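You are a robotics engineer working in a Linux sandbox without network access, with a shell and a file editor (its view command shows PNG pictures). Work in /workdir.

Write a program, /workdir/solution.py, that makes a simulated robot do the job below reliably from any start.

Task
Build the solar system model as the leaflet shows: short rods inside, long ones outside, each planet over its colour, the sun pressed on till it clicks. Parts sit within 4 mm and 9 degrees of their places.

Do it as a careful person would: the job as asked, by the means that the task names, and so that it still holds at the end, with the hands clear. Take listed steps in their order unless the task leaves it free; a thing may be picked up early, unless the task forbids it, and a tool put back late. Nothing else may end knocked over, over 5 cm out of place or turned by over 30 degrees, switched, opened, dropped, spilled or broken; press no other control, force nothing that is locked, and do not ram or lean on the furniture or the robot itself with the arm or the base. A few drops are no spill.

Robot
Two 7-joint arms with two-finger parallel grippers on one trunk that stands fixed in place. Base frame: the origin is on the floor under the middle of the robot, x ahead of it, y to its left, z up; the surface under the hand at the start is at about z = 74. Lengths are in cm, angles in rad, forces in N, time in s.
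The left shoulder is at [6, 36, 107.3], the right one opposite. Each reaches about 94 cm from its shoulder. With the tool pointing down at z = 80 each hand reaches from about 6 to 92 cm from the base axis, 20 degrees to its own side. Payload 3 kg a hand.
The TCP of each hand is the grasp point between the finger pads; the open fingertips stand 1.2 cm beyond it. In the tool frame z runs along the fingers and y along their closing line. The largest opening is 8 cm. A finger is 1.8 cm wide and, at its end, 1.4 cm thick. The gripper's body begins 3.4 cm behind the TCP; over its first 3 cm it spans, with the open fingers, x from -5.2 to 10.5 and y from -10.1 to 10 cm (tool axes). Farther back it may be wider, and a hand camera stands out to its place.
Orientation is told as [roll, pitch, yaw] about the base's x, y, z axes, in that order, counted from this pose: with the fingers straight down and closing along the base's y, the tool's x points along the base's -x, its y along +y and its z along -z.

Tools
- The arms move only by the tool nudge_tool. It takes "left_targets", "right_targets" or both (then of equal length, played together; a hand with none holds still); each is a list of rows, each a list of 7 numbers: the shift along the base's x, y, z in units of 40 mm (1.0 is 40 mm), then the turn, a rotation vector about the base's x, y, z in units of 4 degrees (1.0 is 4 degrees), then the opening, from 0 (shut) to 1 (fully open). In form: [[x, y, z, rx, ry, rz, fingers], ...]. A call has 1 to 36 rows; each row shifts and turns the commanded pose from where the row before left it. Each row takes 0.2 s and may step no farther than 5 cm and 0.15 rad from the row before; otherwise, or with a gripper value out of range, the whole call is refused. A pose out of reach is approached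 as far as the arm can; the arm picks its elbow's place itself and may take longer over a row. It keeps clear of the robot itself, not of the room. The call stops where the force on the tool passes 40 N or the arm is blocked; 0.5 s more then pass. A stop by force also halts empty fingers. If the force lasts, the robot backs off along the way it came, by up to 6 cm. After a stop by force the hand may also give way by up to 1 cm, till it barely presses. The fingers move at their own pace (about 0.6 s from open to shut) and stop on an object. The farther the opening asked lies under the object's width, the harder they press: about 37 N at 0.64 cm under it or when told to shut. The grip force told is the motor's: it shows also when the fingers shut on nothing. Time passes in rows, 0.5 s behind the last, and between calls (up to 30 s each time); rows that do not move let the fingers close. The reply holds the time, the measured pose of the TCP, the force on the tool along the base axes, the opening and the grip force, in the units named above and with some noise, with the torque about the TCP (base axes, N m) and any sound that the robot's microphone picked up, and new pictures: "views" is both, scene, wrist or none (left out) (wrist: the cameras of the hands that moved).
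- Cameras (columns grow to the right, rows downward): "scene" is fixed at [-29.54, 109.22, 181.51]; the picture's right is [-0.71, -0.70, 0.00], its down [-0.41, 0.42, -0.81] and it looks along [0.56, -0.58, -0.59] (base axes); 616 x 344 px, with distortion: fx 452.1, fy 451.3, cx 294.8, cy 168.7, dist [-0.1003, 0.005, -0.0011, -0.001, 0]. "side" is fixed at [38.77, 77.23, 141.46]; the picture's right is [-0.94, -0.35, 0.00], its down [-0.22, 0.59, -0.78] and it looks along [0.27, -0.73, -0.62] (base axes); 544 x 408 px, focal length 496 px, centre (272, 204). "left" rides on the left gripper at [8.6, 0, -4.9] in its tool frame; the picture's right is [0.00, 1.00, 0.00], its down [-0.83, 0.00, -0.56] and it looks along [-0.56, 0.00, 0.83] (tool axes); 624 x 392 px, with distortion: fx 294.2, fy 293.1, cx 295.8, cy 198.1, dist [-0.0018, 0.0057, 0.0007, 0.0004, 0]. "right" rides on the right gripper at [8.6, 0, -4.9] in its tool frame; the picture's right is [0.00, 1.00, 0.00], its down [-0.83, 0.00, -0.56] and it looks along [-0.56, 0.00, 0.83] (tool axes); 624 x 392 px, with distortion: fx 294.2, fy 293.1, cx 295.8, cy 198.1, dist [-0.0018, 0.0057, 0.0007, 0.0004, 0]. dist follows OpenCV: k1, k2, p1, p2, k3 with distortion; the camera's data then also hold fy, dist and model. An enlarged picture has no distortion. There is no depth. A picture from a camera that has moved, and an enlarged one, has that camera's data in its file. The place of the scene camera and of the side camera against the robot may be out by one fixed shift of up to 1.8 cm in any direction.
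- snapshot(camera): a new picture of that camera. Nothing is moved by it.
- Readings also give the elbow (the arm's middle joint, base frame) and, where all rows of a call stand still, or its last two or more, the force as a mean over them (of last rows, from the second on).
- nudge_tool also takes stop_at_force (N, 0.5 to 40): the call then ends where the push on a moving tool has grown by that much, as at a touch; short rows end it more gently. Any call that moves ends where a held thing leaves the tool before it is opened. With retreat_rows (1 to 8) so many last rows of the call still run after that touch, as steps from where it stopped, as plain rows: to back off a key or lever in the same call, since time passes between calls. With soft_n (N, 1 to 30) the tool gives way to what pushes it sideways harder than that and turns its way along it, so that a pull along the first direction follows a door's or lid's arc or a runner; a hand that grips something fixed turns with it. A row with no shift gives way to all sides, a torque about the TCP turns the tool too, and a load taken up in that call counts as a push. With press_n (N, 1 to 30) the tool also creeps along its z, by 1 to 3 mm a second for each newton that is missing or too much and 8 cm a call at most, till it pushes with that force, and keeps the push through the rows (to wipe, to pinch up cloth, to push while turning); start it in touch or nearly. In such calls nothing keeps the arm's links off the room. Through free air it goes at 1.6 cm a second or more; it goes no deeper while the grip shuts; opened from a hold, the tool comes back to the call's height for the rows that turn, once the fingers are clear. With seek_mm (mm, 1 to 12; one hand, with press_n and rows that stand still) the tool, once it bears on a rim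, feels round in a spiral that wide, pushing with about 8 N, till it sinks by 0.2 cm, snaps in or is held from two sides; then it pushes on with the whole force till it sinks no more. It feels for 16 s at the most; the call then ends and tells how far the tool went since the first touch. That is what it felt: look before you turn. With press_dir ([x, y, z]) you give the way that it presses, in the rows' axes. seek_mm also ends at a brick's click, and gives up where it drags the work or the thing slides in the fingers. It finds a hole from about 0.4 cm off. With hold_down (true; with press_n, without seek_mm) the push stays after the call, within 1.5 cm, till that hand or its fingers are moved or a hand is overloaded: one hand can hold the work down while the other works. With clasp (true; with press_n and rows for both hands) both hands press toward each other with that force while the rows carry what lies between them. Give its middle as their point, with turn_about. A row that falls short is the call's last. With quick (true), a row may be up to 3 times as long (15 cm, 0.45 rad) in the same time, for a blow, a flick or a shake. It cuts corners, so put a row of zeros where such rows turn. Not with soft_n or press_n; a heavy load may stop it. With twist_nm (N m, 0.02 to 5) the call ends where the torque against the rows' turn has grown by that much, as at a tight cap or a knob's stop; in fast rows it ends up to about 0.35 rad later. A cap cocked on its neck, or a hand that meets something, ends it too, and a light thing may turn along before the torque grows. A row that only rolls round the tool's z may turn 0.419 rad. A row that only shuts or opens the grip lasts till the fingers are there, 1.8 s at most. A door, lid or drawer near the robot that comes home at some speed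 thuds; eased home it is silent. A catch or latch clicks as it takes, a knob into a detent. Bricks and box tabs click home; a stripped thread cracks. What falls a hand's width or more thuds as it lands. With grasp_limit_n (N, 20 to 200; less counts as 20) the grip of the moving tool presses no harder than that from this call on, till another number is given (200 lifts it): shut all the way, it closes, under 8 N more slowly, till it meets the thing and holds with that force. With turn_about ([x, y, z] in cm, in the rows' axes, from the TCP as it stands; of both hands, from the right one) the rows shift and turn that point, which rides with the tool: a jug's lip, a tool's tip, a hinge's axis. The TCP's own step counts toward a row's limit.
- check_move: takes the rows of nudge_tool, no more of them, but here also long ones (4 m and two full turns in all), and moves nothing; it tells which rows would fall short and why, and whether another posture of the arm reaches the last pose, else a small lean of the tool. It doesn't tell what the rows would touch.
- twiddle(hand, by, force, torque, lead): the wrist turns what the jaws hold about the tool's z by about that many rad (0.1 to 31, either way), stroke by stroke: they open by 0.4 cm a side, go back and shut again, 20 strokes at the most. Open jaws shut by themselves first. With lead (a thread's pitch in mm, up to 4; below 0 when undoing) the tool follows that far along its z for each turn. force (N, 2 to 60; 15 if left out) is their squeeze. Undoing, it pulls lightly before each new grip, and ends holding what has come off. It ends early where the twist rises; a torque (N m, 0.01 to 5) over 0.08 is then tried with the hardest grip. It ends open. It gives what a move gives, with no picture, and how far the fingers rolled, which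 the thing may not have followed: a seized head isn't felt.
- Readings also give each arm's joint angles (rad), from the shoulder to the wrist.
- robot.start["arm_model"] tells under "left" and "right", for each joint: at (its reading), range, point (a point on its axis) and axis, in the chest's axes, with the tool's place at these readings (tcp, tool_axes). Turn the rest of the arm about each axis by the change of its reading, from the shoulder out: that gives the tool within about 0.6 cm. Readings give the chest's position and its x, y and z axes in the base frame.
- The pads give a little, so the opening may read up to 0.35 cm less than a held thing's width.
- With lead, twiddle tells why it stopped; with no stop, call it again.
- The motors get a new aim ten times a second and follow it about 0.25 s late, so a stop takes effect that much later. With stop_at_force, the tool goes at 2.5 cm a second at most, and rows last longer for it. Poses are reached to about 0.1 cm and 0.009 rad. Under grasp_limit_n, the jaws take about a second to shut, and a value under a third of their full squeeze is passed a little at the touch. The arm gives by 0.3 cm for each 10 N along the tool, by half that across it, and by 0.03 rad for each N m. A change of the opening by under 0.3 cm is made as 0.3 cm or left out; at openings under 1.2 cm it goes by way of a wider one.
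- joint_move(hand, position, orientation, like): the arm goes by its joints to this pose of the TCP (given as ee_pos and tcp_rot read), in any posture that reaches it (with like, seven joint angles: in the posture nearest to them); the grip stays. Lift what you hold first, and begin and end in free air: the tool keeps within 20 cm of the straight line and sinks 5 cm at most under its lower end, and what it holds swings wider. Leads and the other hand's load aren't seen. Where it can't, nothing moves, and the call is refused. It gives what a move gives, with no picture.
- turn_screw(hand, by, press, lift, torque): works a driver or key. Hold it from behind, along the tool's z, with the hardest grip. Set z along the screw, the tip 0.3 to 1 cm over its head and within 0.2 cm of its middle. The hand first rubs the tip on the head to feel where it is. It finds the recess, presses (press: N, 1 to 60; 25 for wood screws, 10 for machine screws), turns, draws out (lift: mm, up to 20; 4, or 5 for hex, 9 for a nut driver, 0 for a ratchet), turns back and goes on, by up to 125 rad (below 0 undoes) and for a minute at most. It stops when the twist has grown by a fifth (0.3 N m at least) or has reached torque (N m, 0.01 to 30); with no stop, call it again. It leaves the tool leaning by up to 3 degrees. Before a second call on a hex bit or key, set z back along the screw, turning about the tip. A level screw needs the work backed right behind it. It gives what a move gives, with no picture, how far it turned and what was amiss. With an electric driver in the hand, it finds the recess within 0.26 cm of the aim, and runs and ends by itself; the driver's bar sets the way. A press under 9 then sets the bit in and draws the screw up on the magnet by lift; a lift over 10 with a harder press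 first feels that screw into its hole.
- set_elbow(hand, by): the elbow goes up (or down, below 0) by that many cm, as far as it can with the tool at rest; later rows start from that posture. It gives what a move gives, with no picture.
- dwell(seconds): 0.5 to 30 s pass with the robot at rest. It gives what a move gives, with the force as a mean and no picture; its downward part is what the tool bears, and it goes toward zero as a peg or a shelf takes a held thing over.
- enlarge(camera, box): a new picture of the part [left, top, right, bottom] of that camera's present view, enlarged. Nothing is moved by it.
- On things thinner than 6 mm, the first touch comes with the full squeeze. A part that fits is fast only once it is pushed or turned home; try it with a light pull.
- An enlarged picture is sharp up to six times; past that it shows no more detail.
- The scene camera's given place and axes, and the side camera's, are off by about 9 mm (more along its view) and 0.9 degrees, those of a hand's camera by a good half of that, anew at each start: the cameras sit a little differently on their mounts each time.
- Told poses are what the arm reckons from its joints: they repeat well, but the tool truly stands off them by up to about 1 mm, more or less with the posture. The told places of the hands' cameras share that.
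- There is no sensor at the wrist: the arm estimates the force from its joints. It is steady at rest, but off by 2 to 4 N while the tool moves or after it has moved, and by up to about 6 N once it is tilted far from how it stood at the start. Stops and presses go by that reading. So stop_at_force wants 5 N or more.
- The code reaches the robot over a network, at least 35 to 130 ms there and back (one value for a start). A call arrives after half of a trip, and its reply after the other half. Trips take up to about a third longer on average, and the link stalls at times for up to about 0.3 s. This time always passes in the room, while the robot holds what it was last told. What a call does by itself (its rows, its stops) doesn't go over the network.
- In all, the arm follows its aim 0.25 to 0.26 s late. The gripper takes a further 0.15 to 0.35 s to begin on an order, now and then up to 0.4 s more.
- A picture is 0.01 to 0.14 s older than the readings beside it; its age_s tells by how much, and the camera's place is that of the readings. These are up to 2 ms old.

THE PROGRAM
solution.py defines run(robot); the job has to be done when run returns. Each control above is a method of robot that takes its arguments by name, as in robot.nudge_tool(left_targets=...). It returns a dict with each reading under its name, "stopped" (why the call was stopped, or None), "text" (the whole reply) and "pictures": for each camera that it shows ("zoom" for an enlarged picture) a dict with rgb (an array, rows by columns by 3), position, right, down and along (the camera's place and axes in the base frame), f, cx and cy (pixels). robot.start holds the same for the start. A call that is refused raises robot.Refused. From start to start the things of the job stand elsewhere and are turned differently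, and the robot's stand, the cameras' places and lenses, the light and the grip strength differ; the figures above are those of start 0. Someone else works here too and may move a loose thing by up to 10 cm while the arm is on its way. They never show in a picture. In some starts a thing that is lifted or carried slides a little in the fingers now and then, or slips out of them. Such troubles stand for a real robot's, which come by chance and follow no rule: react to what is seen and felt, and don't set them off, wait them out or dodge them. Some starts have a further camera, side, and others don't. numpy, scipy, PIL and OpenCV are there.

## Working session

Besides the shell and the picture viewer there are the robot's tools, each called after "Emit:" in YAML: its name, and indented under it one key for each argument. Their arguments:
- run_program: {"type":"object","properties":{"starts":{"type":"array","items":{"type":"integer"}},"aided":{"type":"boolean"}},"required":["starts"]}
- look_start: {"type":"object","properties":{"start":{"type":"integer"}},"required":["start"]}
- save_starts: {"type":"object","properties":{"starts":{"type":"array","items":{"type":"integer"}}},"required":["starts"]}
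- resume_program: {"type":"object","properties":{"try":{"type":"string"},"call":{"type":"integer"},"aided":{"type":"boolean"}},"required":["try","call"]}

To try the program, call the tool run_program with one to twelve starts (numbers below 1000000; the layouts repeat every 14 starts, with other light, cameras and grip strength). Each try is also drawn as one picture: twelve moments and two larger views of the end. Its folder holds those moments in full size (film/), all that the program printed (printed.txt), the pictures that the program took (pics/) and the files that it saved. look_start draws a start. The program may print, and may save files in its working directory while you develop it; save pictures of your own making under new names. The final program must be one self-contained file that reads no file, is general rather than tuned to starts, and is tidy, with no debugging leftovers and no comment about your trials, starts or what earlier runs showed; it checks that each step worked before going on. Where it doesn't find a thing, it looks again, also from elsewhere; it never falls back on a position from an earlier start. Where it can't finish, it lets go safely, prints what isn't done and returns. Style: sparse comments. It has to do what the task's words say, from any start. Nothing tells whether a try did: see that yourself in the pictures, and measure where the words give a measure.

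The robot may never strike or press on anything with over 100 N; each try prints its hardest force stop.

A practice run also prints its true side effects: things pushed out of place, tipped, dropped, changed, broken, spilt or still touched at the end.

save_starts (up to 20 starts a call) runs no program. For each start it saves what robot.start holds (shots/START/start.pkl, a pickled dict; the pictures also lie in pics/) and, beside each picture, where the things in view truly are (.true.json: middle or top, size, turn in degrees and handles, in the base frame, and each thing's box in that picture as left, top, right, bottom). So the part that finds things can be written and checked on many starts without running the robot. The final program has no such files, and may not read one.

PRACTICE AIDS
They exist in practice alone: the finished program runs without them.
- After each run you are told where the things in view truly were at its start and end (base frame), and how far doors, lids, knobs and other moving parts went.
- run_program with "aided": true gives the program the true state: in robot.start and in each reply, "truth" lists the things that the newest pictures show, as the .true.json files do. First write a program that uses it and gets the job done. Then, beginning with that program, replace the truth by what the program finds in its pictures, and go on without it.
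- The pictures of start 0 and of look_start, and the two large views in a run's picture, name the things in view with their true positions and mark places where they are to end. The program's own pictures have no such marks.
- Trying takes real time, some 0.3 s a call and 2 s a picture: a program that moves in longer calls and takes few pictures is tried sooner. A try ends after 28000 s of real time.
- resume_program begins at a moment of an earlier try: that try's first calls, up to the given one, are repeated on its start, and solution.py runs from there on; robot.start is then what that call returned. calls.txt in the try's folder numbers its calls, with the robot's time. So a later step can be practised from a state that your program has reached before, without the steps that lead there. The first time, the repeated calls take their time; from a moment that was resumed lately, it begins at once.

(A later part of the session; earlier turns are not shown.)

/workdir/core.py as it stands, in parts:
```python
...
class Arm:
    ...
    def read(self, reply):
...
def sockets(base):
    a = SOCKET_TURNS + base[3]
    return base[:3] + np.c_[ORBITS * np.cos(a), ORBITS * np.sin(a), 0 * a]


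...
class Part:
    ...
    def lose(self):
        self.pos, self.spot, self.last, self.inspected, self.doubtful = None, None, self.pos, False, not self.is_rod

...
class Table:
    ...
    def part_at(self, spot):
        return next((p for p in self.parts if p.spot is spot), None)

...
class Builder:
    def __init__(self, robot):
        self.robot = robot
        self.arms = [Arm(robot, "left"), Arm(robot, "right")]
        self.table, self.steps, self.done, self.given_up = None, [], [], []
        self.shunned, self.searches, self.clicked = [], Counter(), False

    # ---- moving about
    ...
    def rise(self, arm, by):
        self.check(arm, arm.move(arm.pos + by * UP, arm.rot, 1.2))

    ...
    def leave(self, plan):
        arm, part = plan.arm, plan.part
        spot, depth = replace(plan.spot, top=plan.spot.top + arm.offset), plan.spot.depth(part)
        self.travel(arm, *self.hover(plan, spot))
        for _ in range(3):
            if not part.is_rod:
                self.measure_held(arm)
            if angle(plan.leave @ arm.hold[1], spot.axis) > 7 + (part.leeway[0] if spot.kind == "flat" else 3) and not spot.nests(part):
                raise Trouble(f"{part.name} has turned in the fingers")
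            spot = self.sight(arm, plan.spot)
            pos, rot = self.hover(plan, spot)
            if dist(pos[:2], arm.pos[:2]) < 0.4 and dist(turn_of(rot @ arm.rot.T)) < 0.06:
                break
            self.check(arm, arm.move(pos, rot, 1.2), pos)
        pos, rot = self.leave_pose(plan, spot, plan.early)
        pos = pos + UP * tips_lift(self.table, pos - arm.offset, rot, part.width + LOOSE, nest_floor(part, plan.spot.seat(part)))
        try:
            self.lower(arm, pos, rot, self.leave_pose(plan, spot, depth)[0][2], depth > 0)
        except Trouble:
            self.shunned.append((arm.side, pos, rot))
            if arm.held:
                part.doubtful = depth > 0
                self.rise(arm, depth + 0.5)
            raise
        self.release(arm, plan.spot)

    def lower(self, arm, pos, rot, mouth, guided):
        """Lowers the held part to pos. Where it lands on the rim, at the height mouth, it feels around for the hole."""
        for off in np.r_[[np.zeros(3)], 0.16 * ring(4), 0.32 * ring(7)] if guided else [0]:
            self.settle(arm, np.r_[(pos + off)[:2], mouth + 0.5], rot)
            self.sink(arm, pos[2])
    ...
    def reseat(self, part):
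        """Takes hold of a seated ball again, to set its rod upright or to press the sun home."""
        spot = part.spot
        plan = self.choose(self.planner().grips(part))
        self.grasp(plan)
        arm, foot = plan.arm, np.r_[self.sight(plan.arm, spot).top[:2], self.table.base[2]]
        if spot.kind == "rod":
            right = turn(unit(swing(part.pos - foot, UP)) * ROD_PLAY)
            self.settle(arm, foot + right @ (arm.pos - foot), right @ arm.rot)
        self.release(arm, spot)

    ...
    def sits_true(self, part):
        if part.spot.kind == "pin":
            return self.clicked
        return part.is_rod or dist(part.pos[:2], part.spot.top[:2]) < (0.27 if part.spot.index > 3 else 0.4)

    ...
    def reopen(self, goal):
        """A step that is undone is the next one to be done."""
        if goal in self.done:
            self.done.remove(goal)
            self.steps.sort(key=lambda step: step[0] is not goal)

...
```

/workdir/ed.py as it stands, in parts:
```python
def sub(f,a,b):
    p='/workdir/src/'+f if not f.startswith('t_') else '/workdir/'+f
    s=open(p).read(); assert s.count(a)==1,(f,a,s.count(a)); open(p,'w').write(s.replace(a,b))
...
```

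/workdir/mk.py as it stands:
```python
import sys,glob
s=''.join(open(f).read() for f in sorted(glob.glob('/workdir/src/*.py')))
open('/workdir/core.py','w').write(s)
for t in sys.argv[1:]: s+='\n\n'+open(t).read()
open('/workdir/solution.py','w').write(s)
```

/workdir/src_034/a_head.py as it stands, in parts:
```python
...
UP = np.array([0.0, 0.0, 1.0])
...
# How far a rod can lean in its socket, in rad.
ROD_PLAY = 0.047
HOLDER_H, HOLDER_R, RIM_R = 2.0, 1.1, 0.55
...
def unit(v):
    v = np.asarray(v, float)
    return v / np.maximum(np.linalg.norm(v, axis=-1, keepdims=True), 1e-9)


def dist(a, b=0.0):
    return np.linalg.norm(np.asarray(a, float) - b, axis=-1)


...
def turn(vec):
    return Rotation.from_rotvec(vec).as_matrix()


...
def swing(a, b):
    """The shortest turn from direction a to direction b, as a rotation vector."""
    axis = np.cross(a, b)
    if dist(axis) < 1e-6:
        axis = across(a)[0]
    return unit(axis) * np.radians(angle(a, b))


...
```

```bash
cd /workdir; cat src/f_parts.py src/g_find.py
```

```text
# ---------------------------------------------------------------- the parts and the table

@dataclass(eq=False)
class Part:
    """A rod or a ball. Its foot (lower end, or the flat with the hole) lies drop cm from its middle, against axis."""
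    name: str
    radius: float
    drop: float
    tint: tuple = None
    depth: float = SOCKET_H
    pos: np.ndarray = None
    axis: np.ndarray = None
    spot: object = None
    inspected: bool = False
    true_axis: bool = True
    doubtful: bool = False
    last: np.ndarray = None
    skin: tuple = None
    pinched: np.ndarray = None

    @property
    def is_rod(self):
        return self.tint is None

    @property
    def foot(self):
        return self.pos - self.drop * self.axis

    @property
    def width(self):
        return 2 * (RING_R if self.name == "Saturn" else self.radius)

    @property
    def tilt(self):
        return angle(self.axis, UP)

    @property
    def grip(self):
        """How far up the axis from the middle the fingers take it."""
        return self.drop - 0.8 if self.is_rod else -RING_DROP if self.name == "Saturn" else 0.0

    @property
    def leeway(self):
        """How far tilted it may be set on a flat place, and how far it has to be to lie in a mouth (degrees)."""
        if self.name == "Saturn":
            return 30, 114
        rim = np.degrees(np.arccos(min(self.drop / self.radius, 1)))
        return max(0.5 * rim, 4.5), rim + np.degrees(np.arcsin(min(RIM_R / self.radius, 1))) + 6

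    def lose(self):
        self.pos, self.spot, self.last, self.inspected, self.doubtful = None, None, self.pos, False, not self.is_rod

    def balls(self, pos=None, axis=None):
        pos, axis = (self.pos, self.axis) if pos is None else (pos, axis)
        if self.is_rod:
            return chain(pos - (self.drop - 0.3) * axis, pos + (self.drop - 0.3) * axis, ROD_R + 0.05)
        body = np.r_[pos, self.radius][None]
        if self.name == "Saturn":
            return np.r_[body, np.c_[circle(pos - RING_DROP * axis, RING_R - 0.45, 20, axis).points, np.full(20, 0.5)]]
        return body


@dataclass(eq=False)
class Spot:
    """Where a part can rest: a socket, holder, rod or pin with its top's middle, or a flat place."""
    kind: str
    top: np.ndarray
    index: int = None
    emptied: bool = False
    axis: np.ndarray = field(default_factory=UP.copy)

    @property
    def on_base(self):
        return self.kind in ("socket", "rod", "pin")

    def nests(self, part):
        """A ball lies in the mouth of a socket or holder at any tilt."""
        return self.kind in ("socket", "holder") and not part.is_rod

    def depth(self, part):
        return 0.0 if self.nests(part) else {"socket": SOCKET_H, "holder": HOLDER_H, "flat": 0.0}.get(self.kind, part.depth)

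    def seat(self, part):
        """The part's middle when it rests here."""
        if self.axis[2] == 0:
            return self.top + UP * part.radius
        return self.top + UP * (np.sqrt(part.radius ** 2 - RIM_R ** 2) if self.nests(part) else part.drop - self.depth(part))


BANDED = ("Jupiter", "Saturn", "Uranus", "Neptune")
LEVEL_WAYS = ring(144)[:72]


def kit():
    """The sun, the planets and the rods. A tint is log(red/green), log(blue/green) and log(green), each against the mat's."""
    return [Part("the sun", 2.895, 2.7, (0.3, -0.9, -0.05), PIN_H),
            Part("Mercury", 1.095, 0.8, (-0.2, 0.33, -0.2), 1.25), Part("Venus", 1.44, 1.25, (-0.08, -0.34, 0.15), 1.65),
            Part("Earth", 1.585, 1.4, (-0.88, 0.59, -0.17), 1.8), Part("Mars", 1.23, 1.05, (0.72, 0.1, -0.9), 1.45),
            Part("Jupiter", 2.555, 2.4, (0.055, 0.0, -0.05), 2.0), Part("Saturn", 1.995, 1.8, (-0.08, 0.0, 0.25), 2.0),
            Part("Uranus", 1.845, 1.65, (-0.88, 0.34, 0.15), 2.0), Part("Neptune", 1.74, 1.55, (-0.48, 1.18, -0.72), 2.0),
            *(Part(name, ROD_R, length / 2) for name, length in [("a short rod", SHORT)] * 4 + [("a long rod", LONG)] * 4)]


def tint_of(rgb):
    r, g, b = np.moveaxis(np.log(np.maximum(rgb, 0) + 10), -1, 0)
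    return np.stack([r - g, b - g, g], -1)


def mat_tint(shot, base):
    points = base[:3] - BASE_H * UP + np.r_[ring(90) * (BASE_R + 3), ring(90) * (BASE_R + 6)]
    tints = tint_of(shot.colours(points[shot.inside(shot.project(points))]))
    warmth = tints[:, 0] - tints[:, 1]
    return np.median(tints[warmth > np.percentile(warmth, 85) - 0.12], 0)


class Table:
    """What is known of the work place."""
    STEP = 0.2

    def __init__(self, base, shots):
        self.base, self.parts, self.holders, self.pegs = base, kit(), [], np.zeros((0, 4))
        self.pin = Spot("pin", base[:3] + (POST_H + PIN_H) * UP)
        self.sockets = [Spot("socket", foot + SOCKET_H * UP, k) for k, foot in enumerate(sockets(base))]
        self.rods = [Spot("rod", foot + (SHORT if k < 4 else LONG) * UP, k) for k, foot in enumerate(sockets(base))]
        self.level = base[2] - BASE_H - MAT_H
        self.corner = base[:2] - [32, 66]
        self.shape = (int(52 / self.STEP), int(132 / self.STEP))
        self.cells = self.corner + self.STEP * grid(*map(np.arange, self.shape))
        points = np.c_[self.cells, np.full(len(self.cells), self.level + MAT_H)]
        votes = 10.0 * (dist(self.cells, base[:2]) < BASE_R + 1)
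        for shot in shots:
            off = dist(tint_of(shot.colours(points))[:, :2], shot.mat[:2])
            votes += np.where(off < 0.17, 1, -1) * (shot.inside(shot.project(points)) & ~hidden(shot, points))
        mat, box = (votes > 0).astype(np.uint8).reshape(self.shape), np.ones((41, 41), np.uint8)
        self.mat = cv2.morphologyEx(cv2.morphologyEx(mat, cv2.MORPH_CLOSE, box), cv2.MORPH_OPEN, box)

    def ground(self, points):
        cell = np.clip(np.round((points[..., :2] - self.corner) / self.STEP).astype(int), 0, np.subtract(self.shape, 1))
        return np.where(dist(points[..., :2], self.base[:2]) < BASE_R, self.base[2],
                        self.level + MAT_H * self.mat[cell[..., 0], cell[..., 1]])

    def balls(self, *without):
        """All that stands on the table, as balls."""
        holders = [chain(h.top - 0.9 * UP, h.top - 1.5 * UP, HOLDER_R + 0.15) for h in self.holders]
        parts = [p.balls() for p in self.parts if p not in without and p.pos is not None]
        return np.concatenate([self.pegs] + holders + parts + [base_balls(self.base)])

    def load(self):
        """All that may hide the base's print."""
        return self.balls()[:-len(base_balls(self.base))] + [0, 0, 0, 0.1]

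    def add_peg(self, foot):
        self.pegs = np.r_[self.pegs[dist(self.pegs[:, :2], foot[:2]) > 1], [[*foot[:2], self.level + MAT_H + 0.25, PEG_R]]]

    def free_view(self, target, radius, aside, part=None):
        """A way from the target to an eye that sees it at a slant, with nothing between."""
        ways = 19 * UP + aside * ring(12)
        return ways[(ways[:, 0] + 30 * screened(target + ways, target, radius, self.balls(part))).argmin()]

    def goal_of(self, ball):
        return ([self.pin] + self.rods)[self.parts.index(ball)]

    def unclaimed(self, margin, without=None):
        """The cells that are clear of what is known to stand there."""
        balls = self.balls(without)
        free = np.ones(self.shape, np.uint8)
        for ball in balls[(balls[:, 2] - balls[:, 3] < self.base[2] + 0.5) & (balls[:, 3] != PEG_R)]:
            middle = np.round((ball[:2] - self.corner) / self.STEP).astype(int)
            cv2.circle(free, middle[::-1].tolist(), int((ball[3] + margin) / self.STEP), 0, -1)
        return free.ravel() > 0

    def part_at(self, spot):
        return next((p for p in self.parts if p.spot is spot), None)

    def move_base(self, base):
        for spot in [self.pin] + self.sockets + self.rods:
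            spot.top = with_base(spot.top, self.base, base)
        for part in self.parts:
            if part.spot and part.spot.on_base:
                part.pos = with_base(part.pos, self.base, base)
        self.base = base

    def rider(self, part):
        """The planet that sits on this rod."""
        return self.part_at(self.rods[part.spot.index]) if part.is_rod and part.spot in self.sockets else None

    def flat_spots(self, part, near, count, axis=UP, away=None):
        """Free places well inside the mat or the plate, the nearest first. With away: on the mat, out of the way there."""
        cells = grid(*(c + np.arange(0, n * self.STEP, 1.5) for c, n in zip(self.corner, self.shape)))
        ground, own = self.ground(cells), np.outer(np.linspace(-1, 1, 5), part.drop * axis[:2])
        even = (self.ground(cells[:, None, None] + own[:, None] + 3.0 * ring(12)[:, :2]) == ground[:, None, None]).all((1, 2))
        points = np.c_[cells, ground][even & (ground > self.level) & (cells[:, 0] < self.base[0] + 6)]
        balls = self.balls(part)
        free = (dist(points[:, None, None, :2] + own[:, None], balls[:, :2]) - balls[:, 3]).min((1, 2)) - part.width / 2
        cost = dist(points[:, :2], near[:2]) + 60 / np.maximum(free, 0.01) + 1e3 * (free < 1.5)
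        if away is not None:
            room = max(HAND_ROOM, dist(part.pos[:2], away[:2]) + 7)
            cost += 1e3 * ((dist(points[:, :2], away[:2]) < room) | (points[:, 2] == self.base[2]))
        spots = []
        while len(spots) < count and cost.min() < 1e3:
            spots.append(Spot("flat", points[cost.argmin()], axis=axis))
            cost += 1e3 * (dist(points, spots[-1].top) < 6)
        return spots


# ---------------------------------------------------------------- finding things on the table

def tint_match(shot, part, centres):
    """From 0 to 1. The worse half of the face does not count on a small ball, since its hole may show."""
    disc = 0.82 * np.sqrt(np.linspace(0.02, 1, 32))[:, None] * ring(32)[np.arange(32) * 13 % 32, :2]
    face = disc @ np.stack(across(centres - shot.pos), 1)
    colours = shot.colours(centres[:, None] + part.radius * face)

    def misfit(rgb):
        off = tint_of(rgb) - shot.mat - part.tint
        return (dist(off[..., :2]) / (0.05 + 0.16 * dist(part.tint[:2]))) ** 2 + (off[..., 2] / 0.35) ** 2

    best = misfit(colours.mean(1))
    if part.radius < 1.8:
        best = np.minimum(best, np.sort(misfit(colours), 1)[:, :16].mean(1) + 0.5)
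    return np.exp(-0.25 * best)


def ball_score(shot, part, centres):
    rim = tint_of(shot.colours(centres[:, None] + 0.75 * part.radius * ring(3)))[..., :2] - shot.mat[:2]
    likely = dist(rim, part.tint[:2]).min(1) < 0.15 + 0.4 * dist(part.tint[:2])
    score = np.zeros(len(centres))
    if likely.any():
        score[likely] = tint_match(shot, part, centres[likely])
    likely = score > 0.3
    if likely.any():
        score[likely] *= agreement(shot, [ball_outline(shot, centres[likely], part.radius, 20)])
    return score * likely


def woody(shot, points):
    return np.exp(-(dist(tint_of(shot.colours(points).mean(-2))[..., :2], shot.mat[:2]) / 0.2) ** 4)


def holder_score(shot, feet):
    return agreement(shot, holder_outline(feet, 14)) * woody(shot, feet[:, None] + HOLDER_H * UP + 0.8 * ring(6))


def peg_score(table, shot, feet):
    """A peg's top is lighter than the mat all round it."""
    grey, top = np.log(np.maximum(shot.soft.sum(-1), 0) + 30), feet + PEG_H * UP
    clear, rim = uncovered(shot, table.balls()[len(table.pegs):] + [0, 0, 0, 0.1]), top[:, None] + 0.6 * ring(12)
    glint = shot.colours(top[:, None] + 0.15 * ring(3), grey).mean(1, keepdims=True) - shot.colours(rim, grey)
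    glint = np.percentile(np.where(shot.colours(rim, clear) > 0.5, glint, 0.15), 20, axis=1)
    return np.clip(glint / 0.12, 0, 1) * shot.colours(top, clear) * woody(shot, top[:, None])


def find_pegs(table, shots, allowed, count):
    on_mat = np.isclose(table.ground(table.cells), table.level + MAT_H)
    for score, foot in peaks(table, shots, 0, lambda s, c: peg_score(table, s, c), allowed & on_mat, count):
        if score > 0.45:
            table.add_peg(foot)


def peaks(table, shots, height, score, allowed, count=1, apart=2.0):
    """The best places on the table for score(shot, points), as a mean over the pictures that show them."""
    points = np.c_[table.cells, table.ground(table.cells) + height]
    total, weight = np.zeros(len(points)), np.full(len(points), 0.12)
    for shot in shots:
        steep = -unit(points - shot.pos)[:, 2]
        index = np.flatnonzero(allowed & (steep > 0.7) & shot.inside(shot.project(points), 10))
        index = index[~hidden(shot, points[index])]
        if len(index):
            value = np.zeros(len(points), np.float32)
            value[index] = score(shot, points[index])
            total[index] += steep[index] ** 3 * cv2.dilate(value.reshape(table.shape), np.ones((3, 3))).ravel()[index]
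            weight[index] += steep[index] ** 3
    total = cv2.GaussianBlur((total / weight).reshape(table.shape), (0, 0), 0.7).ravel()
    found = []
    for _ in range(count):
        best = total.argmax()
        found.append((total[best], points[best]))
        total = total * (dist(table.cells, table.cells[best]) > apart)
    return found


def measure_holder(shot, foot):
    feet = foot + grid(span_of(0.7, 0.04), span_of(0.7, 0.04), [0])
    score = agreement(shot, holder_outline(feet))
    return feet[score.argmax()], score.max()


def standing_rod(shot, foot):
    """The length of the rod that stands at foot, or 0."""
    feet = foot + grid(span_of(0.3, 0.05), span_of(0.3, 0.05), [0])
    short, long = (rod_score(shot, feet, UP, length - 3.0, length).max() for length in (SHORT, LONG))
    return 0 if max(short, long) < 0.4 else LONG if long > 0.75 * short else SHORT


def uncovered(shot, balls):
    """A mask of the picture that is 0 where one of the balls shows."""
    clear = np.ones(shot.rgb.shape[:2], np.float32)
    for ball in balls[shot.local(balls[:, :3])[:, 2] > 3]:
        cv2.fillConvexPoly(clear, shot.project(ball_outline(shot, ball[:3], ball[3], 20).points).astype(np.int32), 0)
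    return clear


def bar_score(shot, clear, middles, steps, ways):
    """For each middle, level way and step along it: whether a wooden bar stands out from both sides, and whether that shows."""
    warm, tint, ridges, shown = shot.soft[..., 0] - shot.soft[..., 2], tint_of(shot.soft), [], []
    wooden = (tint[..., 0] - tint[..., 1] > 0.5 * (shot.mat[0] - shot.mat[1])).astype(np.float32)
    for way in ways:
        points, side = middles[:, None] + steps[:, None] * way, 0.6 * np.cross(UP, way)
        bar, a, b = (shot.colours(points + k * side, warm) for k in (0, 1, -1))
        ridges.append(np.clip((bar - np.maximum(a, b)) / (0.15 * np.abs(bar) + 5), -0.5, shot.colours(points, wooden)))
        shown.append(shot.colours(points, clear))
    return np.stack(ridges, 1) * np.stack(shown, 1), np.stack(shown, 1)


def lying_score(table, shot, part, middles):
    """For each middle and each of LEVEL_WAYS, how well a rod that ends there on both sides shows."""
    clear = uncovered(shot, table.balls(part) + [0, 0, 0, 0.3])
    score = np.zeros((len(middles), len(LEVEL_WAYS)), np.float32)
    likely = bar_score(shot, clear, middles, span_of(1.6, 0.8), LEVEL_WAYS[::4])[0].mean(-1).max(1) > 0.35
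    if likely.any():
        steps = np.r_[np.linspace(0.25 - part.drop, part.drop - 0.25, 12), part.drop + 0.4, -part.drop - 0.4]
        bars, shown = bar_score(shot, clear, middles[likely], steps, LEVEL_WAYS)
        score[likely] = bars[..., :-2].sum(-1) / (0.7 * shown[..., :-2].sum(-1) + 3.6) - 0.4 * np.maximum(bars[..., -2:], 0).sum(-1)
    # The strip of mat along the base's wall looks like a rod, too.
    out = (middles - table.base[:3]) * [1, 1, 0]
    return score * ((np.abs(dist(out) - BASE_R - 0.2)[:, None] > 1.5) | (np.abs(unit(out) @ LEVEL_WAYS.T) > 0.4))


def loose_poses(table, shot, part):
    """Where the part may be in this picture, as (score, middle, axis), the likeliest first."""
    known, free = table.balls(part) * [1, 1, 1, 1.1], table.unclaimed(0.6 * part.radius, part)

    def best(height, score):
        return peaks(table, [shot], height, lambda s, c: score(c) * ~hidden(s, c, known), free, 2, part.drop + 1)

    if part.is_rod:
        lying = peaks(table, [shot], ROD_R, lambda s, c: lying_score(table, s, part, c).max(1), np.ones_like(free), 2, part.drop + 1)
        found = []
        for score, pos in lying:
            by_way = lying_score(table, shot, part, pos + grid(*[span_of(0.2, 0.1)] * 2, [0])).max(0)
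            found.append((score, pos, LEVEL_WAYS[sum(np.roll(by_way, k) for k in range(-4, 5)).argmax()]))
        found += [(score, pos, UP) for score, pos in
                  best(part.drop, lambda c: woody(shot, c[:, None]) * rod_score(shot, c - part.drop * UP, UP, 0, 2 * part.drop))]
    else:
        found = [(score - 0.05 * over, pos, UP) for over in (0.05, 1.8)
                 for score, pos in best(part.drop + over, lambda c: ball_score(shot, part, c))]
    return sorted((f for f in found if f[0] > 0.35), key=lambda f: -f[0])
```

```bash
cd /workdir; cat src/c_shot.py src/d_fit.py; cat ed.py; grep -n "" runs/037_start85/log.txt | sed -n 600,680p | grep -v " X " | cut -c1-200
```

```text
# ---------------------------------------------------------------- pictures

def told_pose(picture):
    u, _, vt = np.linalg.svd(np.array([picture["right"], picture["down"], picture["along"]], float).T)
    return np.array(picture["position"], float), u @ vt


class Shot:
    """A hand camera's picture without distortion, with the tool's pose and the corrected camera pose."""

    def __init__(self, arm, picture, lens_only=False):
        self.fx, self.cx, self.cy = picture["f"], picture["cx"], picture["cy"]
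        self.fy = picture.get("fy", self.fx)
        self.tool, self.mount, self.width, self.mat, self.slopes = (arm.pos, arm.rot), arm.mount, arm.width, arm.mat, None
        self.grain = np.sqrt(self.fx / arm.lens["f"])
        self.correct(arm.fix)
        if not lens_only:
            self.rgb = np.ascontiguousarray(picture["rgb"], np.float32)
            if picture.get("dist") is not None:
                lens = np.array([[self.fx, 0, self.cx], [0, self.fy, self.cy], [0, 0, 1]])
                maps = cv2.initUndistortRectifyMap(lens, np.array(picture["dist"], float), None, lens,
                                                   self.rgb.shape[1::-1], cv2.CV_32FC1)
                self.rgb = cv2.remap(self.rgb, *maps, cv2.INTER_CUBIC, borderMode=cv2.BORDER_REPLICATE)
            self.soft = cv2.GaussianBlur(self.rgb, (0, 0), 0.8 * self.grain)

    def correct(self, fix):
        pos, rot = self.tool
        self.fix = fix
        self.pos = pos + rot @ (self.mount[0] + fix[:3])
        self.rot = rot @ self.mount[1] @ turn(fix[3:])
        return self

    def to_tool(self, points):
        return (points - self.tool[0]) @ self.tool[1]

    def from_tool(self, points):
        return self.tool[0] + points @ self.tool[1].T

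    def local(self, points):
        return (points - self.pos) @ self.rot

    def project(self, points):
        p = self.local(points)
        depth = np.maximum(p[..., 2], 0.1)
        return np.stack([self.cx + self.fx * p[..., 0] / depth, self.cy + self.fy * p[..., 1] / depth], -1)

    def ray(self, uv):
        x, y = (uv[..., 0] - self.cx) / self.fx, (uv[..., 1] - self.cy) / self.fy
        return unit(np.stack([x, y, np.ones_like(x)], -1) @ self.rot.T)

    def on_level(self, uv, z):
        ray = self.ray(uv)
        return self.pos + ray * ((z - self.pos[2]) / np.minimum(ray[..., 2:], -1e-3))

    def inside(self, uv, border=2):
        rows, cols = self.rgb.shape[:2]
        return (uv[..., 0] > border) & (uv[..., 0] < cols - 1 - border) & (uv[..., 1] > border) & (uv[..., 1] < rows - 1 - border)

    def pixels(self, uv, image=None):
        image = self.soft if image is None else image
        flat = np.asarray(uv, np.float32).reshape(-1, 2)
        padded = np.r_[flat, np.zeros((-len(flat) % 1024, 2), np.float32)].reshape(-1, 1024, 2)
        values = cv2.remap(image, padded, None, cv2.INTER_LINEAR, borderMode=cv2.BORDER_REPLICATE)
        return values.reshape((-1,) + image.shape[2:])[:len(flat)].reshape(uv.shape[:-1] + image.shape[2:])

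    def colours(self, points, image=None):
        return self.pixels(self.project(points), image)


# ---------------------------------------------------------------- fitting shapes to edges

def any_edge(profile):
    return dist(profile[:, 2:], profile[:, :-2]) / (0.012 * profile[:, 1:-1].sum(-1) + 2.0)


def dark_edge(profile):
    grey = np.log(np.maximum(profile.sum(-1), 0) + 30)
    return 13 * np.maximum(grey[:, 2:] - grey[:, :-2], 0)


def line_on_navy(profile):
    grey = profile.sum(-1)
    side = np.pad(grey, ((0, 0), (5, 5)), mode="edge")
    navy = np.median(profile[..., 2] - 1.02 * profile[..., 0], axis=1) > 0
    return (np.maximum(grey - np.maximum(side[:, :-10], side[:, 10:]), 0) * navy[:, None])[:, 1:-1] / 5


@dataclass
class Edge:
    """Points on an outline, the outline's direction there and the way out of the shape."""
    points: np.ndarray
    along: np.ndarray
    outward: np.ndarray
    response: object = any_edge
    in_front: bool = False


# The outlines take one pose or an array of them.

def circle(centre, radius, n, axis=UP):
    out = around(axis + 0 * centre, n)
    return Edge(centre[..., None, :] + radius * out, np.cross(axis[..., None, :], out), out)


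def ball_outline(shot, centre, radius, n=48):
    way = centre - shot.pos
    near = np.minimum((radius / dist(way)) ** 2, 0.9)[..., None]
    return circle(centre - near * way, radius * np.sqrt(1 - near[..., None]), n, unit(way))


def rod_outline(shot, foot, axis, begin, length, n=12):
    """The sides of a rod from begin cm over its foot on, its top, and its foot's end if that lies bare."""
    foot, axis = (v[..., None, :] for v in np.broadcast_arrays(foot, axis))
    way = foot - shot.pos
    way = way - axis * (way * axis).sum(-1, keepdims=True)
    near = np.minimum((ROD_R / np.maximum(dist(way), 1e-6)) ** 2, 1)[..., None]
    side = unit(np.cross(axis, way))
    out = np.repeat([1, -1], n)[:, None] * side
    t = np.tile(np.linspace(begin + 0.15, length - 0.15, n), 2)[:, None]
    edges = [Edge(foot + t * axis - near * way + ROD_R * np.sqrt(1 - near) * out, axis + 0 * out, out)]
    for t, sign in ((length - 0.07, 1), (0.07, -1))[:1 if begin else 2]:
        end = foot + t * axis
        facing = sign * ((shot.pos - end) * axis).sum(-1, keepdims=True) > 0
        a = np.linspace(0.15, np.pi - 0.15, n)[:, None]
        a = np.where(facing, 2 * a, -a)
        out = np.cos(a) * side + np.sin(a) * unit(way)
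        edges.append(Edge(end + ROD_R * out, np.cross(axis, out), out))
    return edges


def holder_outline(foot, n=24):
    return [circle(foot + HOLDER_H * UP, radius, k) for radius, k in ((HOLDER_R - 0.02, n), (RIM_R - 0.02, n // 2))]


def hidden(shot, points, balls=()):
    """Whether the camera's own fingers or one of the balls (x, y, z, r) lie before the points."""
    eye = shot.to_tool(shot.pos)
    way = shot.to_tool(points) - eye
    way = np.where(np.abs(way) < 1e-6, 1e-6, way)
    covered = np.zeros(points.shape[:-1], bool)
    middles, halves, _ = gripper_boxes(shot.width)
    for middle, half in zip(middles[6:], halves[6:] + 0.08):
        a, b = (middle - half - eye) / way, (middle + half - eye) / way
        near, far = np.minimum(a, b).max(-1), np.maximum(a, b).min(-1)
        covered |= (near < far) & (near < 1) & (far > 0)
    if len(balls):
        reach = balls[:, :3] - shot.pos
        along = unit(points - shot.pos) @ reach.T
        covered |= ((dist(reach) ** 2 - along ** 2 < balls[:, 3] ** 2) & (along > 0)
                    & (along < dist(points, shot.pos)[..., None])).any(-1)
    return covered


def agreement(shot, edges):
    """How well the picture's edges run along the outline, from -1 to 1."""
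    if shot.slopes is None:
        logs = cv2.GaussianBlur(np.log(np.maximum(shot.soft, 0) + 20), (0, 0), 0.5 * shot.grain) * shot.grain
        gx, gy = (cv2.Sobel(logs, -1, *order, scale=1 / 8) for order in ((1, 0), (0, 1)))
        xx, yy, xy = (gx * gx).sum(-1), (gy * gy).sum(-1), (gx * gy).sum(-1)
        shot.slopes = np.stack([yy - xx, -2 * xy], -1) / (xx + yy + 0.018 ** 2)[..., None]
    points, along = (np.concatenate([getattr(e, name) for e in edges], -2) for name in ("points", "along"))
    uv = shot.project(points)
    tx, ty = np.moveaxis(unit(shot.project(points + 0.02 * along) - uv), -1, 0)
    slopes, seen = shot.pixels(uv, shot.slopes), shot.inside(uv)
    value = slopes[..., 0] * (tx * tx - ty * ty) + 2 * slopes[..., 1] * tx * ty
    return (value * seen).sum(-1) / np.maximum(seen.sum(-1), 0.7 * seen.shape[-1])


def trace(shot, edge, span, balls):
    """Seeks the picture's edge across the outline. Gives places, normals, weights and what is in view."""
    uv = shot.project(edge.points)
    tangent = unit(shot.project(edge.points + 0.01 * edge.along) - uv)
    normal = tangent[:, ::-1] * [1, -1]
    normal *= np.sign(((shot.project(edge.points + 0.01 * edge.outward) - uv) * normal).sum(-1, keepdims=True))
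    steps = np.arange(-span - 3, span + 3.01, 0.5)
    line = uv[:, None] + shot.grain * steps[:, None] * normal[:, None]
    strength = edge.response(sum(shot.pixels(line + k * shot.grain * tangent[:, None]) for k in (-1, 0, 1)) / 3)
    steps = steps[1:-1]
    k = (strength * np.exp(-0.7 * (steps / span) ** 2) * (np.abs(steps) <= span)).argmax(1).clip(1, len(steps) - 2)
    a, b, c = (strength[np.arange(len(k)), k + j] for j in (-1, 0, 1))
    seen = shot.inside(uv, 3) & (edge.in_front or ~hidden(shot, edge.points, balls))
    peak = (b >= a) & (b >= c) & seen
    offset = steps[k] + 0.25 * (a - c) / np.minimum(a - 2 * b + c, -1e-6) * peak
    return uv + shot.grain * offset[:, None] * normal, normal / shot.grain, peak * np.clip(b - 0.5, 0, 1), seen


def fit_edges(shots, outline, start, spread, spans, balls=()):
    """Fits x so that the edges outline(x, shot) lie on the pictures' edges. Gives x and the share that then does."""
    x, start, share = np.array(start, float), np.array(start, float), 0.0
    for span in spans:
        marks = [[np.concatenate(part) for part in zip(*(trace(shot, e, span, balls) for e in outline(x, shot)))]
                 for shot in shots]
        weight, seen = (np.concatenate([mark[i] for mark in marks]) for i in (2, 3))

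        def misses(y):
            points = [np.concatenate([e.points for e in outline(y, shot)]) for shot in shots]
            return np.concatenate([((shot.project(p) - mark[0]) * mark[1]).sum(-1)
                                   for shot, p, mark in zip(shots, points, marks)])

        def cost(y):
            miss = misses(y) / max(0.25 * span, 0.5)
            return np.r_[np.sign(miss) * np.sqrt(weight * np.log1p(miss ** 2)), (y - start) / spread]

        x = least_squares(cost, x, x_scale=spread, max_nfev=10, ftol=1e-4).x
        share = (weight * (np.abs(misses(x)) < max(0.8, 0.4 * span))).sum() / max(seen.sum(), 16)
    return x, share


# ---------------------------------------------------------------- the camera's mount, from the finger pads

def pad_outline(shot):
    front, top, heel, back = 0.88, 1.05, -0.45, shot.width / 2 + 0.88
    inner, t = shot.width / 2 + 0.15, np.linspace(0.08, 0.92, 12)[:, None]
    points, along, outward = [], [], []
    for mirror in np.array([[1, 1, 1], [1, -1, 1]]):
        for a, b, out in np.array([((front, back, heel), (front, back, top), (0, 1, 0)),
                                   ((front, back - 0.06, heel), (-front, back - 0.06, heel), (0, 1, 0)),
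                                   ((front, inner, top), (front, back, top), (0, 0, 1)),
                                   ((-front, inner, heel + 0.05), (-front, back - 0.1, heel + 0.05), (-1, 0, 0))]) * mirror:
            points.append(a + t * (b - a))
            along.append(0 * t + unit(b - a))
            outward.append(0 * t + out)
    points, along, outward = (np.concatenate(part) @ shot.tool[1].T for part in (points, along, outward))
    return Edge(shot.tool[0] + points, along, outward, dark_edge, True)


def mount_from_pads(shot):
    pads = pad_outline(shot.correct(np.zeros(6)))
    shifts = grid(*[np.arange(-1.5, 1.51, 0.1)] * 3)
    grey = np.log(np.maximum(shot.soft.sum(-1), 0) + 30)
    moved, out = pads.points[::2] - (shifts @ shot.tool[1].T)[:, None], 0.1 * pads.outward[::2]
    contrast = shot.colours(moved + out, grey) - shot.colours(moved - out, grey)
    start = np.r_[shifts[contrast.clip(-0.3, 0.9).mean(1).argmax()], 0, 0, 0]
    return fit_edges([shot], lambda x, s: [pad_outline(s.correct(x))], start, [0.5] * 3 + [0.006] * 3, (4, 2.5, 1.5))[0]
def sub(f,a,b):
    p='/workdir/src/'+f if not f.startswith('t_') else '/workdir/'+f
    s=open(p).read(); assert s.count(a)==1,(f,a,s.count(a)); open(p,'w').write(s.replace(a,b))
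def fn(f,name,new):
    """replace a whole def (top-level or method) by name"""
    import re
    p='/workdir/src/'+f; L=open(p).read().split('\n')
    i=[k for k,l in enumerate(L) if re.match(rf'\s*def {name}\(',l)]; assert len(i)==1,(name,i); i=i[0]
    ind=len(L[i])-len(L[i].lstrip()); j=i+1
    while j<len(L) and (not L[j].strip() or len(L[j])-len(L[j].lstrip())>ind): j+=1
    while not L[j-1].strip(): j-=1
    open(p,'w').write('\n'.join(L[:i]+(new.strip('\n').split('\n') if new else [])+L[j+(0 if new else 1):]))
J='j_build.py'
600:[754s #545]     call left [88.69, 7.81, 87.08] [-2.8, -1.3, 1.5] 4.89 stopped in row 14 (left hand): the force on the tool changed by as much as was a
602:[755s #546]   TRUTH a long rod [88.8, 7.6, 81.9] [0.34, -0.26, 1.15] tilt 4 believed 0
604:[757s #547]   TRUTH a long rod [91.7, 3.8, 76.8] [3.24, -4.06, -3.95] tilt 91 believed 0
606:[757s #547] PRINT trial Jupiter does not go down
607:[757s #548]   TRUTH a long rod [91.7, 3.8, 76.8] [3.24, -4.06, -3.95] tilt 90 believed 0
608:[757s #548]   TRUTH Jupiter held [0.05, -0.13, 0.31] tilt 10 believed 0
609:[757s #548]     measure_ball Jupiter [0.01, 0.08, 0.01] 0.90
610:[757s #548]     roll_of 15.5 0.96
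611:[757s #548]     axis_of 12.4 vs 1.9
612:[757s #548]   held [-0.01, -0.03, 0.28] [0.28, 0.01, -0.96]
615:[768s #553]   TRUTH Jupiter held [0.03, 0.06, -0.08] tilt 85 believed 81
616:[768s #553]     measure_ball Jupiter [0.08, 0.05, 0.01] 0.80
617:[768s #553]   examine [-0.01, -0.03, 0.28] [0.28, 0.01, -0.96] True
619:[780s #556] PLAN Jupiter [69.41, 3.05, 95.88] tilt 81 left flat None [75.02, 24.1, 74.45] 90/-65 100/16 early 0.00 cost 10.3
621:[786s #559]   TRUTH Jupiter held [0.12, -0.08, 0.19] tilt 4 believed 0
622:[786s #559]     measure_ball Jupiter [0.12, -0.0, 0.16] 0.83
623:[786s #559]     roll_of 7.5 0.96
624:[786s #559]     axis_of 5.9 vs 2.0
625:[786s #559]   held [0.01, 0.09, 0.12] [0.33, -0.04, -0.94]
626:[786s #559]   sight [0.0, -0.0, 0.0]
628:[790s #561]     call left [74.96, 24.03, 77.1] [0.3, 0.2, 1.9] 4.89 
633:[796s #566]     measure_ball Jupiter [-0.13, 0.03, -0.0] 0.98
634:[796s #566]     axis_of 0.1 vs 0.1
635:[796s #567] PLAN Jupiter [74.89, 24.13, 76.85] tilt 0 left rod 4 [88.46, 7.86, 85.25] -98/30 15/30 early 0.15 cost 7.0
637:[808s #570]   TRUTH Jupiter [72.0, 33.1, 77.1] [-2.89, 8.97, 0.17] tilt 36 believed 0
639:[808s #571]   TRUTH Jupiter [72.0, 33.0, 77.1] [-2.89, 8.87, 0.17] tilt 37 believed 0
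640:[808s #571]     measure_ball Jupiter [-0.23, -0.98, -0.04] 0.17
641:[808s #571] PRINT Jupiter is not where it was; trying again
642:[808s #572]   TRUTH Jupiter [72.1, 33.2, 77.1] [1.0, 1.0, 1.0] tilt 32 believed None
643:[811s #573]   TRUTH Jupiter [72.1, 33.3, 77.1] [1.0, 1.0, 1.0] tilt 32 believed None
645:[811s #574]     loose_poses [(np.float64(0.64), '[72.12, 33.3, 76.9]', '[0.0, 0.0, 1.0]'), (np.float64(0.47), '[72.12, 32.5, 78.65]', '[0.0, 0.0, 1.0]')]
647:[813s #577]     measure_ball Jupiter [-0.2, 0.05, 0.0] 0.87
648:[813s #577]     axis_of 31.9 vs 31.9
649:[813s #577]   SEARCH Jupiter [71.92, 33.35, 77.01] [-0.37, -0.38, 0.85]
650:[813s #578] PLAN Jupiter [71.92, 33.35, 77.01] tilt 32 left flat None [84.02, 12.1, 76.25] -128/0 -75/30 early 0.00 cost 24.5
652:[825s #581]     measure_ball Jupiter [0.01, -0.02, -0.0] 0.79
653:[825s #581]     axis_of 31.3 vs 1.3
659:[834s #586]   took 5.02 [0.02, 0.0, 0.36] [0.51, 0.08, -0.86]
661:[839s #589]   TRUTH Jupiter held [0.04, 0.02, -0.04] tilt 3 believed 3
662:[839s #589]     measure_ball Jupiter [-0.01, -0.01, -0.02] 0.85
663:[839s #589]     roll_of 7.0 0.97
664:[839s #589]     axis_of 2.8 vs 1.4
665:[839s #589]   held [0.02, 0.01, 0.38] [0.51, 0.08, -0.86]
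666:[839s #589]   sight [0.0, 0.0, 0.0]
668:[843s #591]     call left [84.07, 12.33, 79.22] [-2.1, -2.8, 5.1] 5.02 
673:[849s #596]     measure_ball Jupiter [0.07, 0.16, 0.25] 0.99
674:[849s #596]     axis_of 0.3 vs 0.3
675:[849s #597] PLAN Jupiter [84.08, 12.26, 78.65] tilt 0 left rod 4 [88.46, 7.86, 85.25] -68/30 15/30 early 0.15 cost 5.3
677:[852s #600]     measure_ball Jupiter [0.02, 0.11, 0.0] 0.97
678:[852s #600]     axis_of 1.4 vs 1.4
```

```bash
cd /workdir; cat > /tmp/e.py <<'E'
from ed import *
sub('a_head.py','ROD_PLAY = 0.047','ROD_PLAY = 0.052')
sub(J,'''        self.shunned, self.searches, self.clicked = [], Counter(), False
''','''        self.shunned, self.searches, self.rightings, self.clicked = [], Counter(), Counter(), False
''')
sub(J,'''            right = turn(unit(swing(part.pos - foot, UP)) * ROD_PLAY)
''','''            # The rod springs back a little, so each further try goes a little farther.
            lean, more = swing(part.pos - foot, UP), 1 + 0.15 * (self.rightings[part] % 3)
            right = turn(unit(lean) * min(1.4 * dist(lean), ROD_PLAY) * more)
            self.rightings[part] += 1
''')
sub(J,'(0.27 if part.spot.index > 3 else 0.4)','(0.25 if part.spot.index > 3 else 0.4)')
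sub(J,'''                self.rise(arm, depth + 0.5)
            raise
''','''                self.rise(arm, depth + 0.5)
                if spot.kind == "rod":
                    # A ball that jams can draw the rod out.
                    socket = self.table.sockets[spot.index]
                    self.table.part_at(socket).lose()
                    self.reopen(socket)
            raise
''')
E
python3 -c "exec(open('/tmp/e.py').read())"; python3 mk.py t_log.py; python3 -c "import solution"
```

```text
(no output)
```

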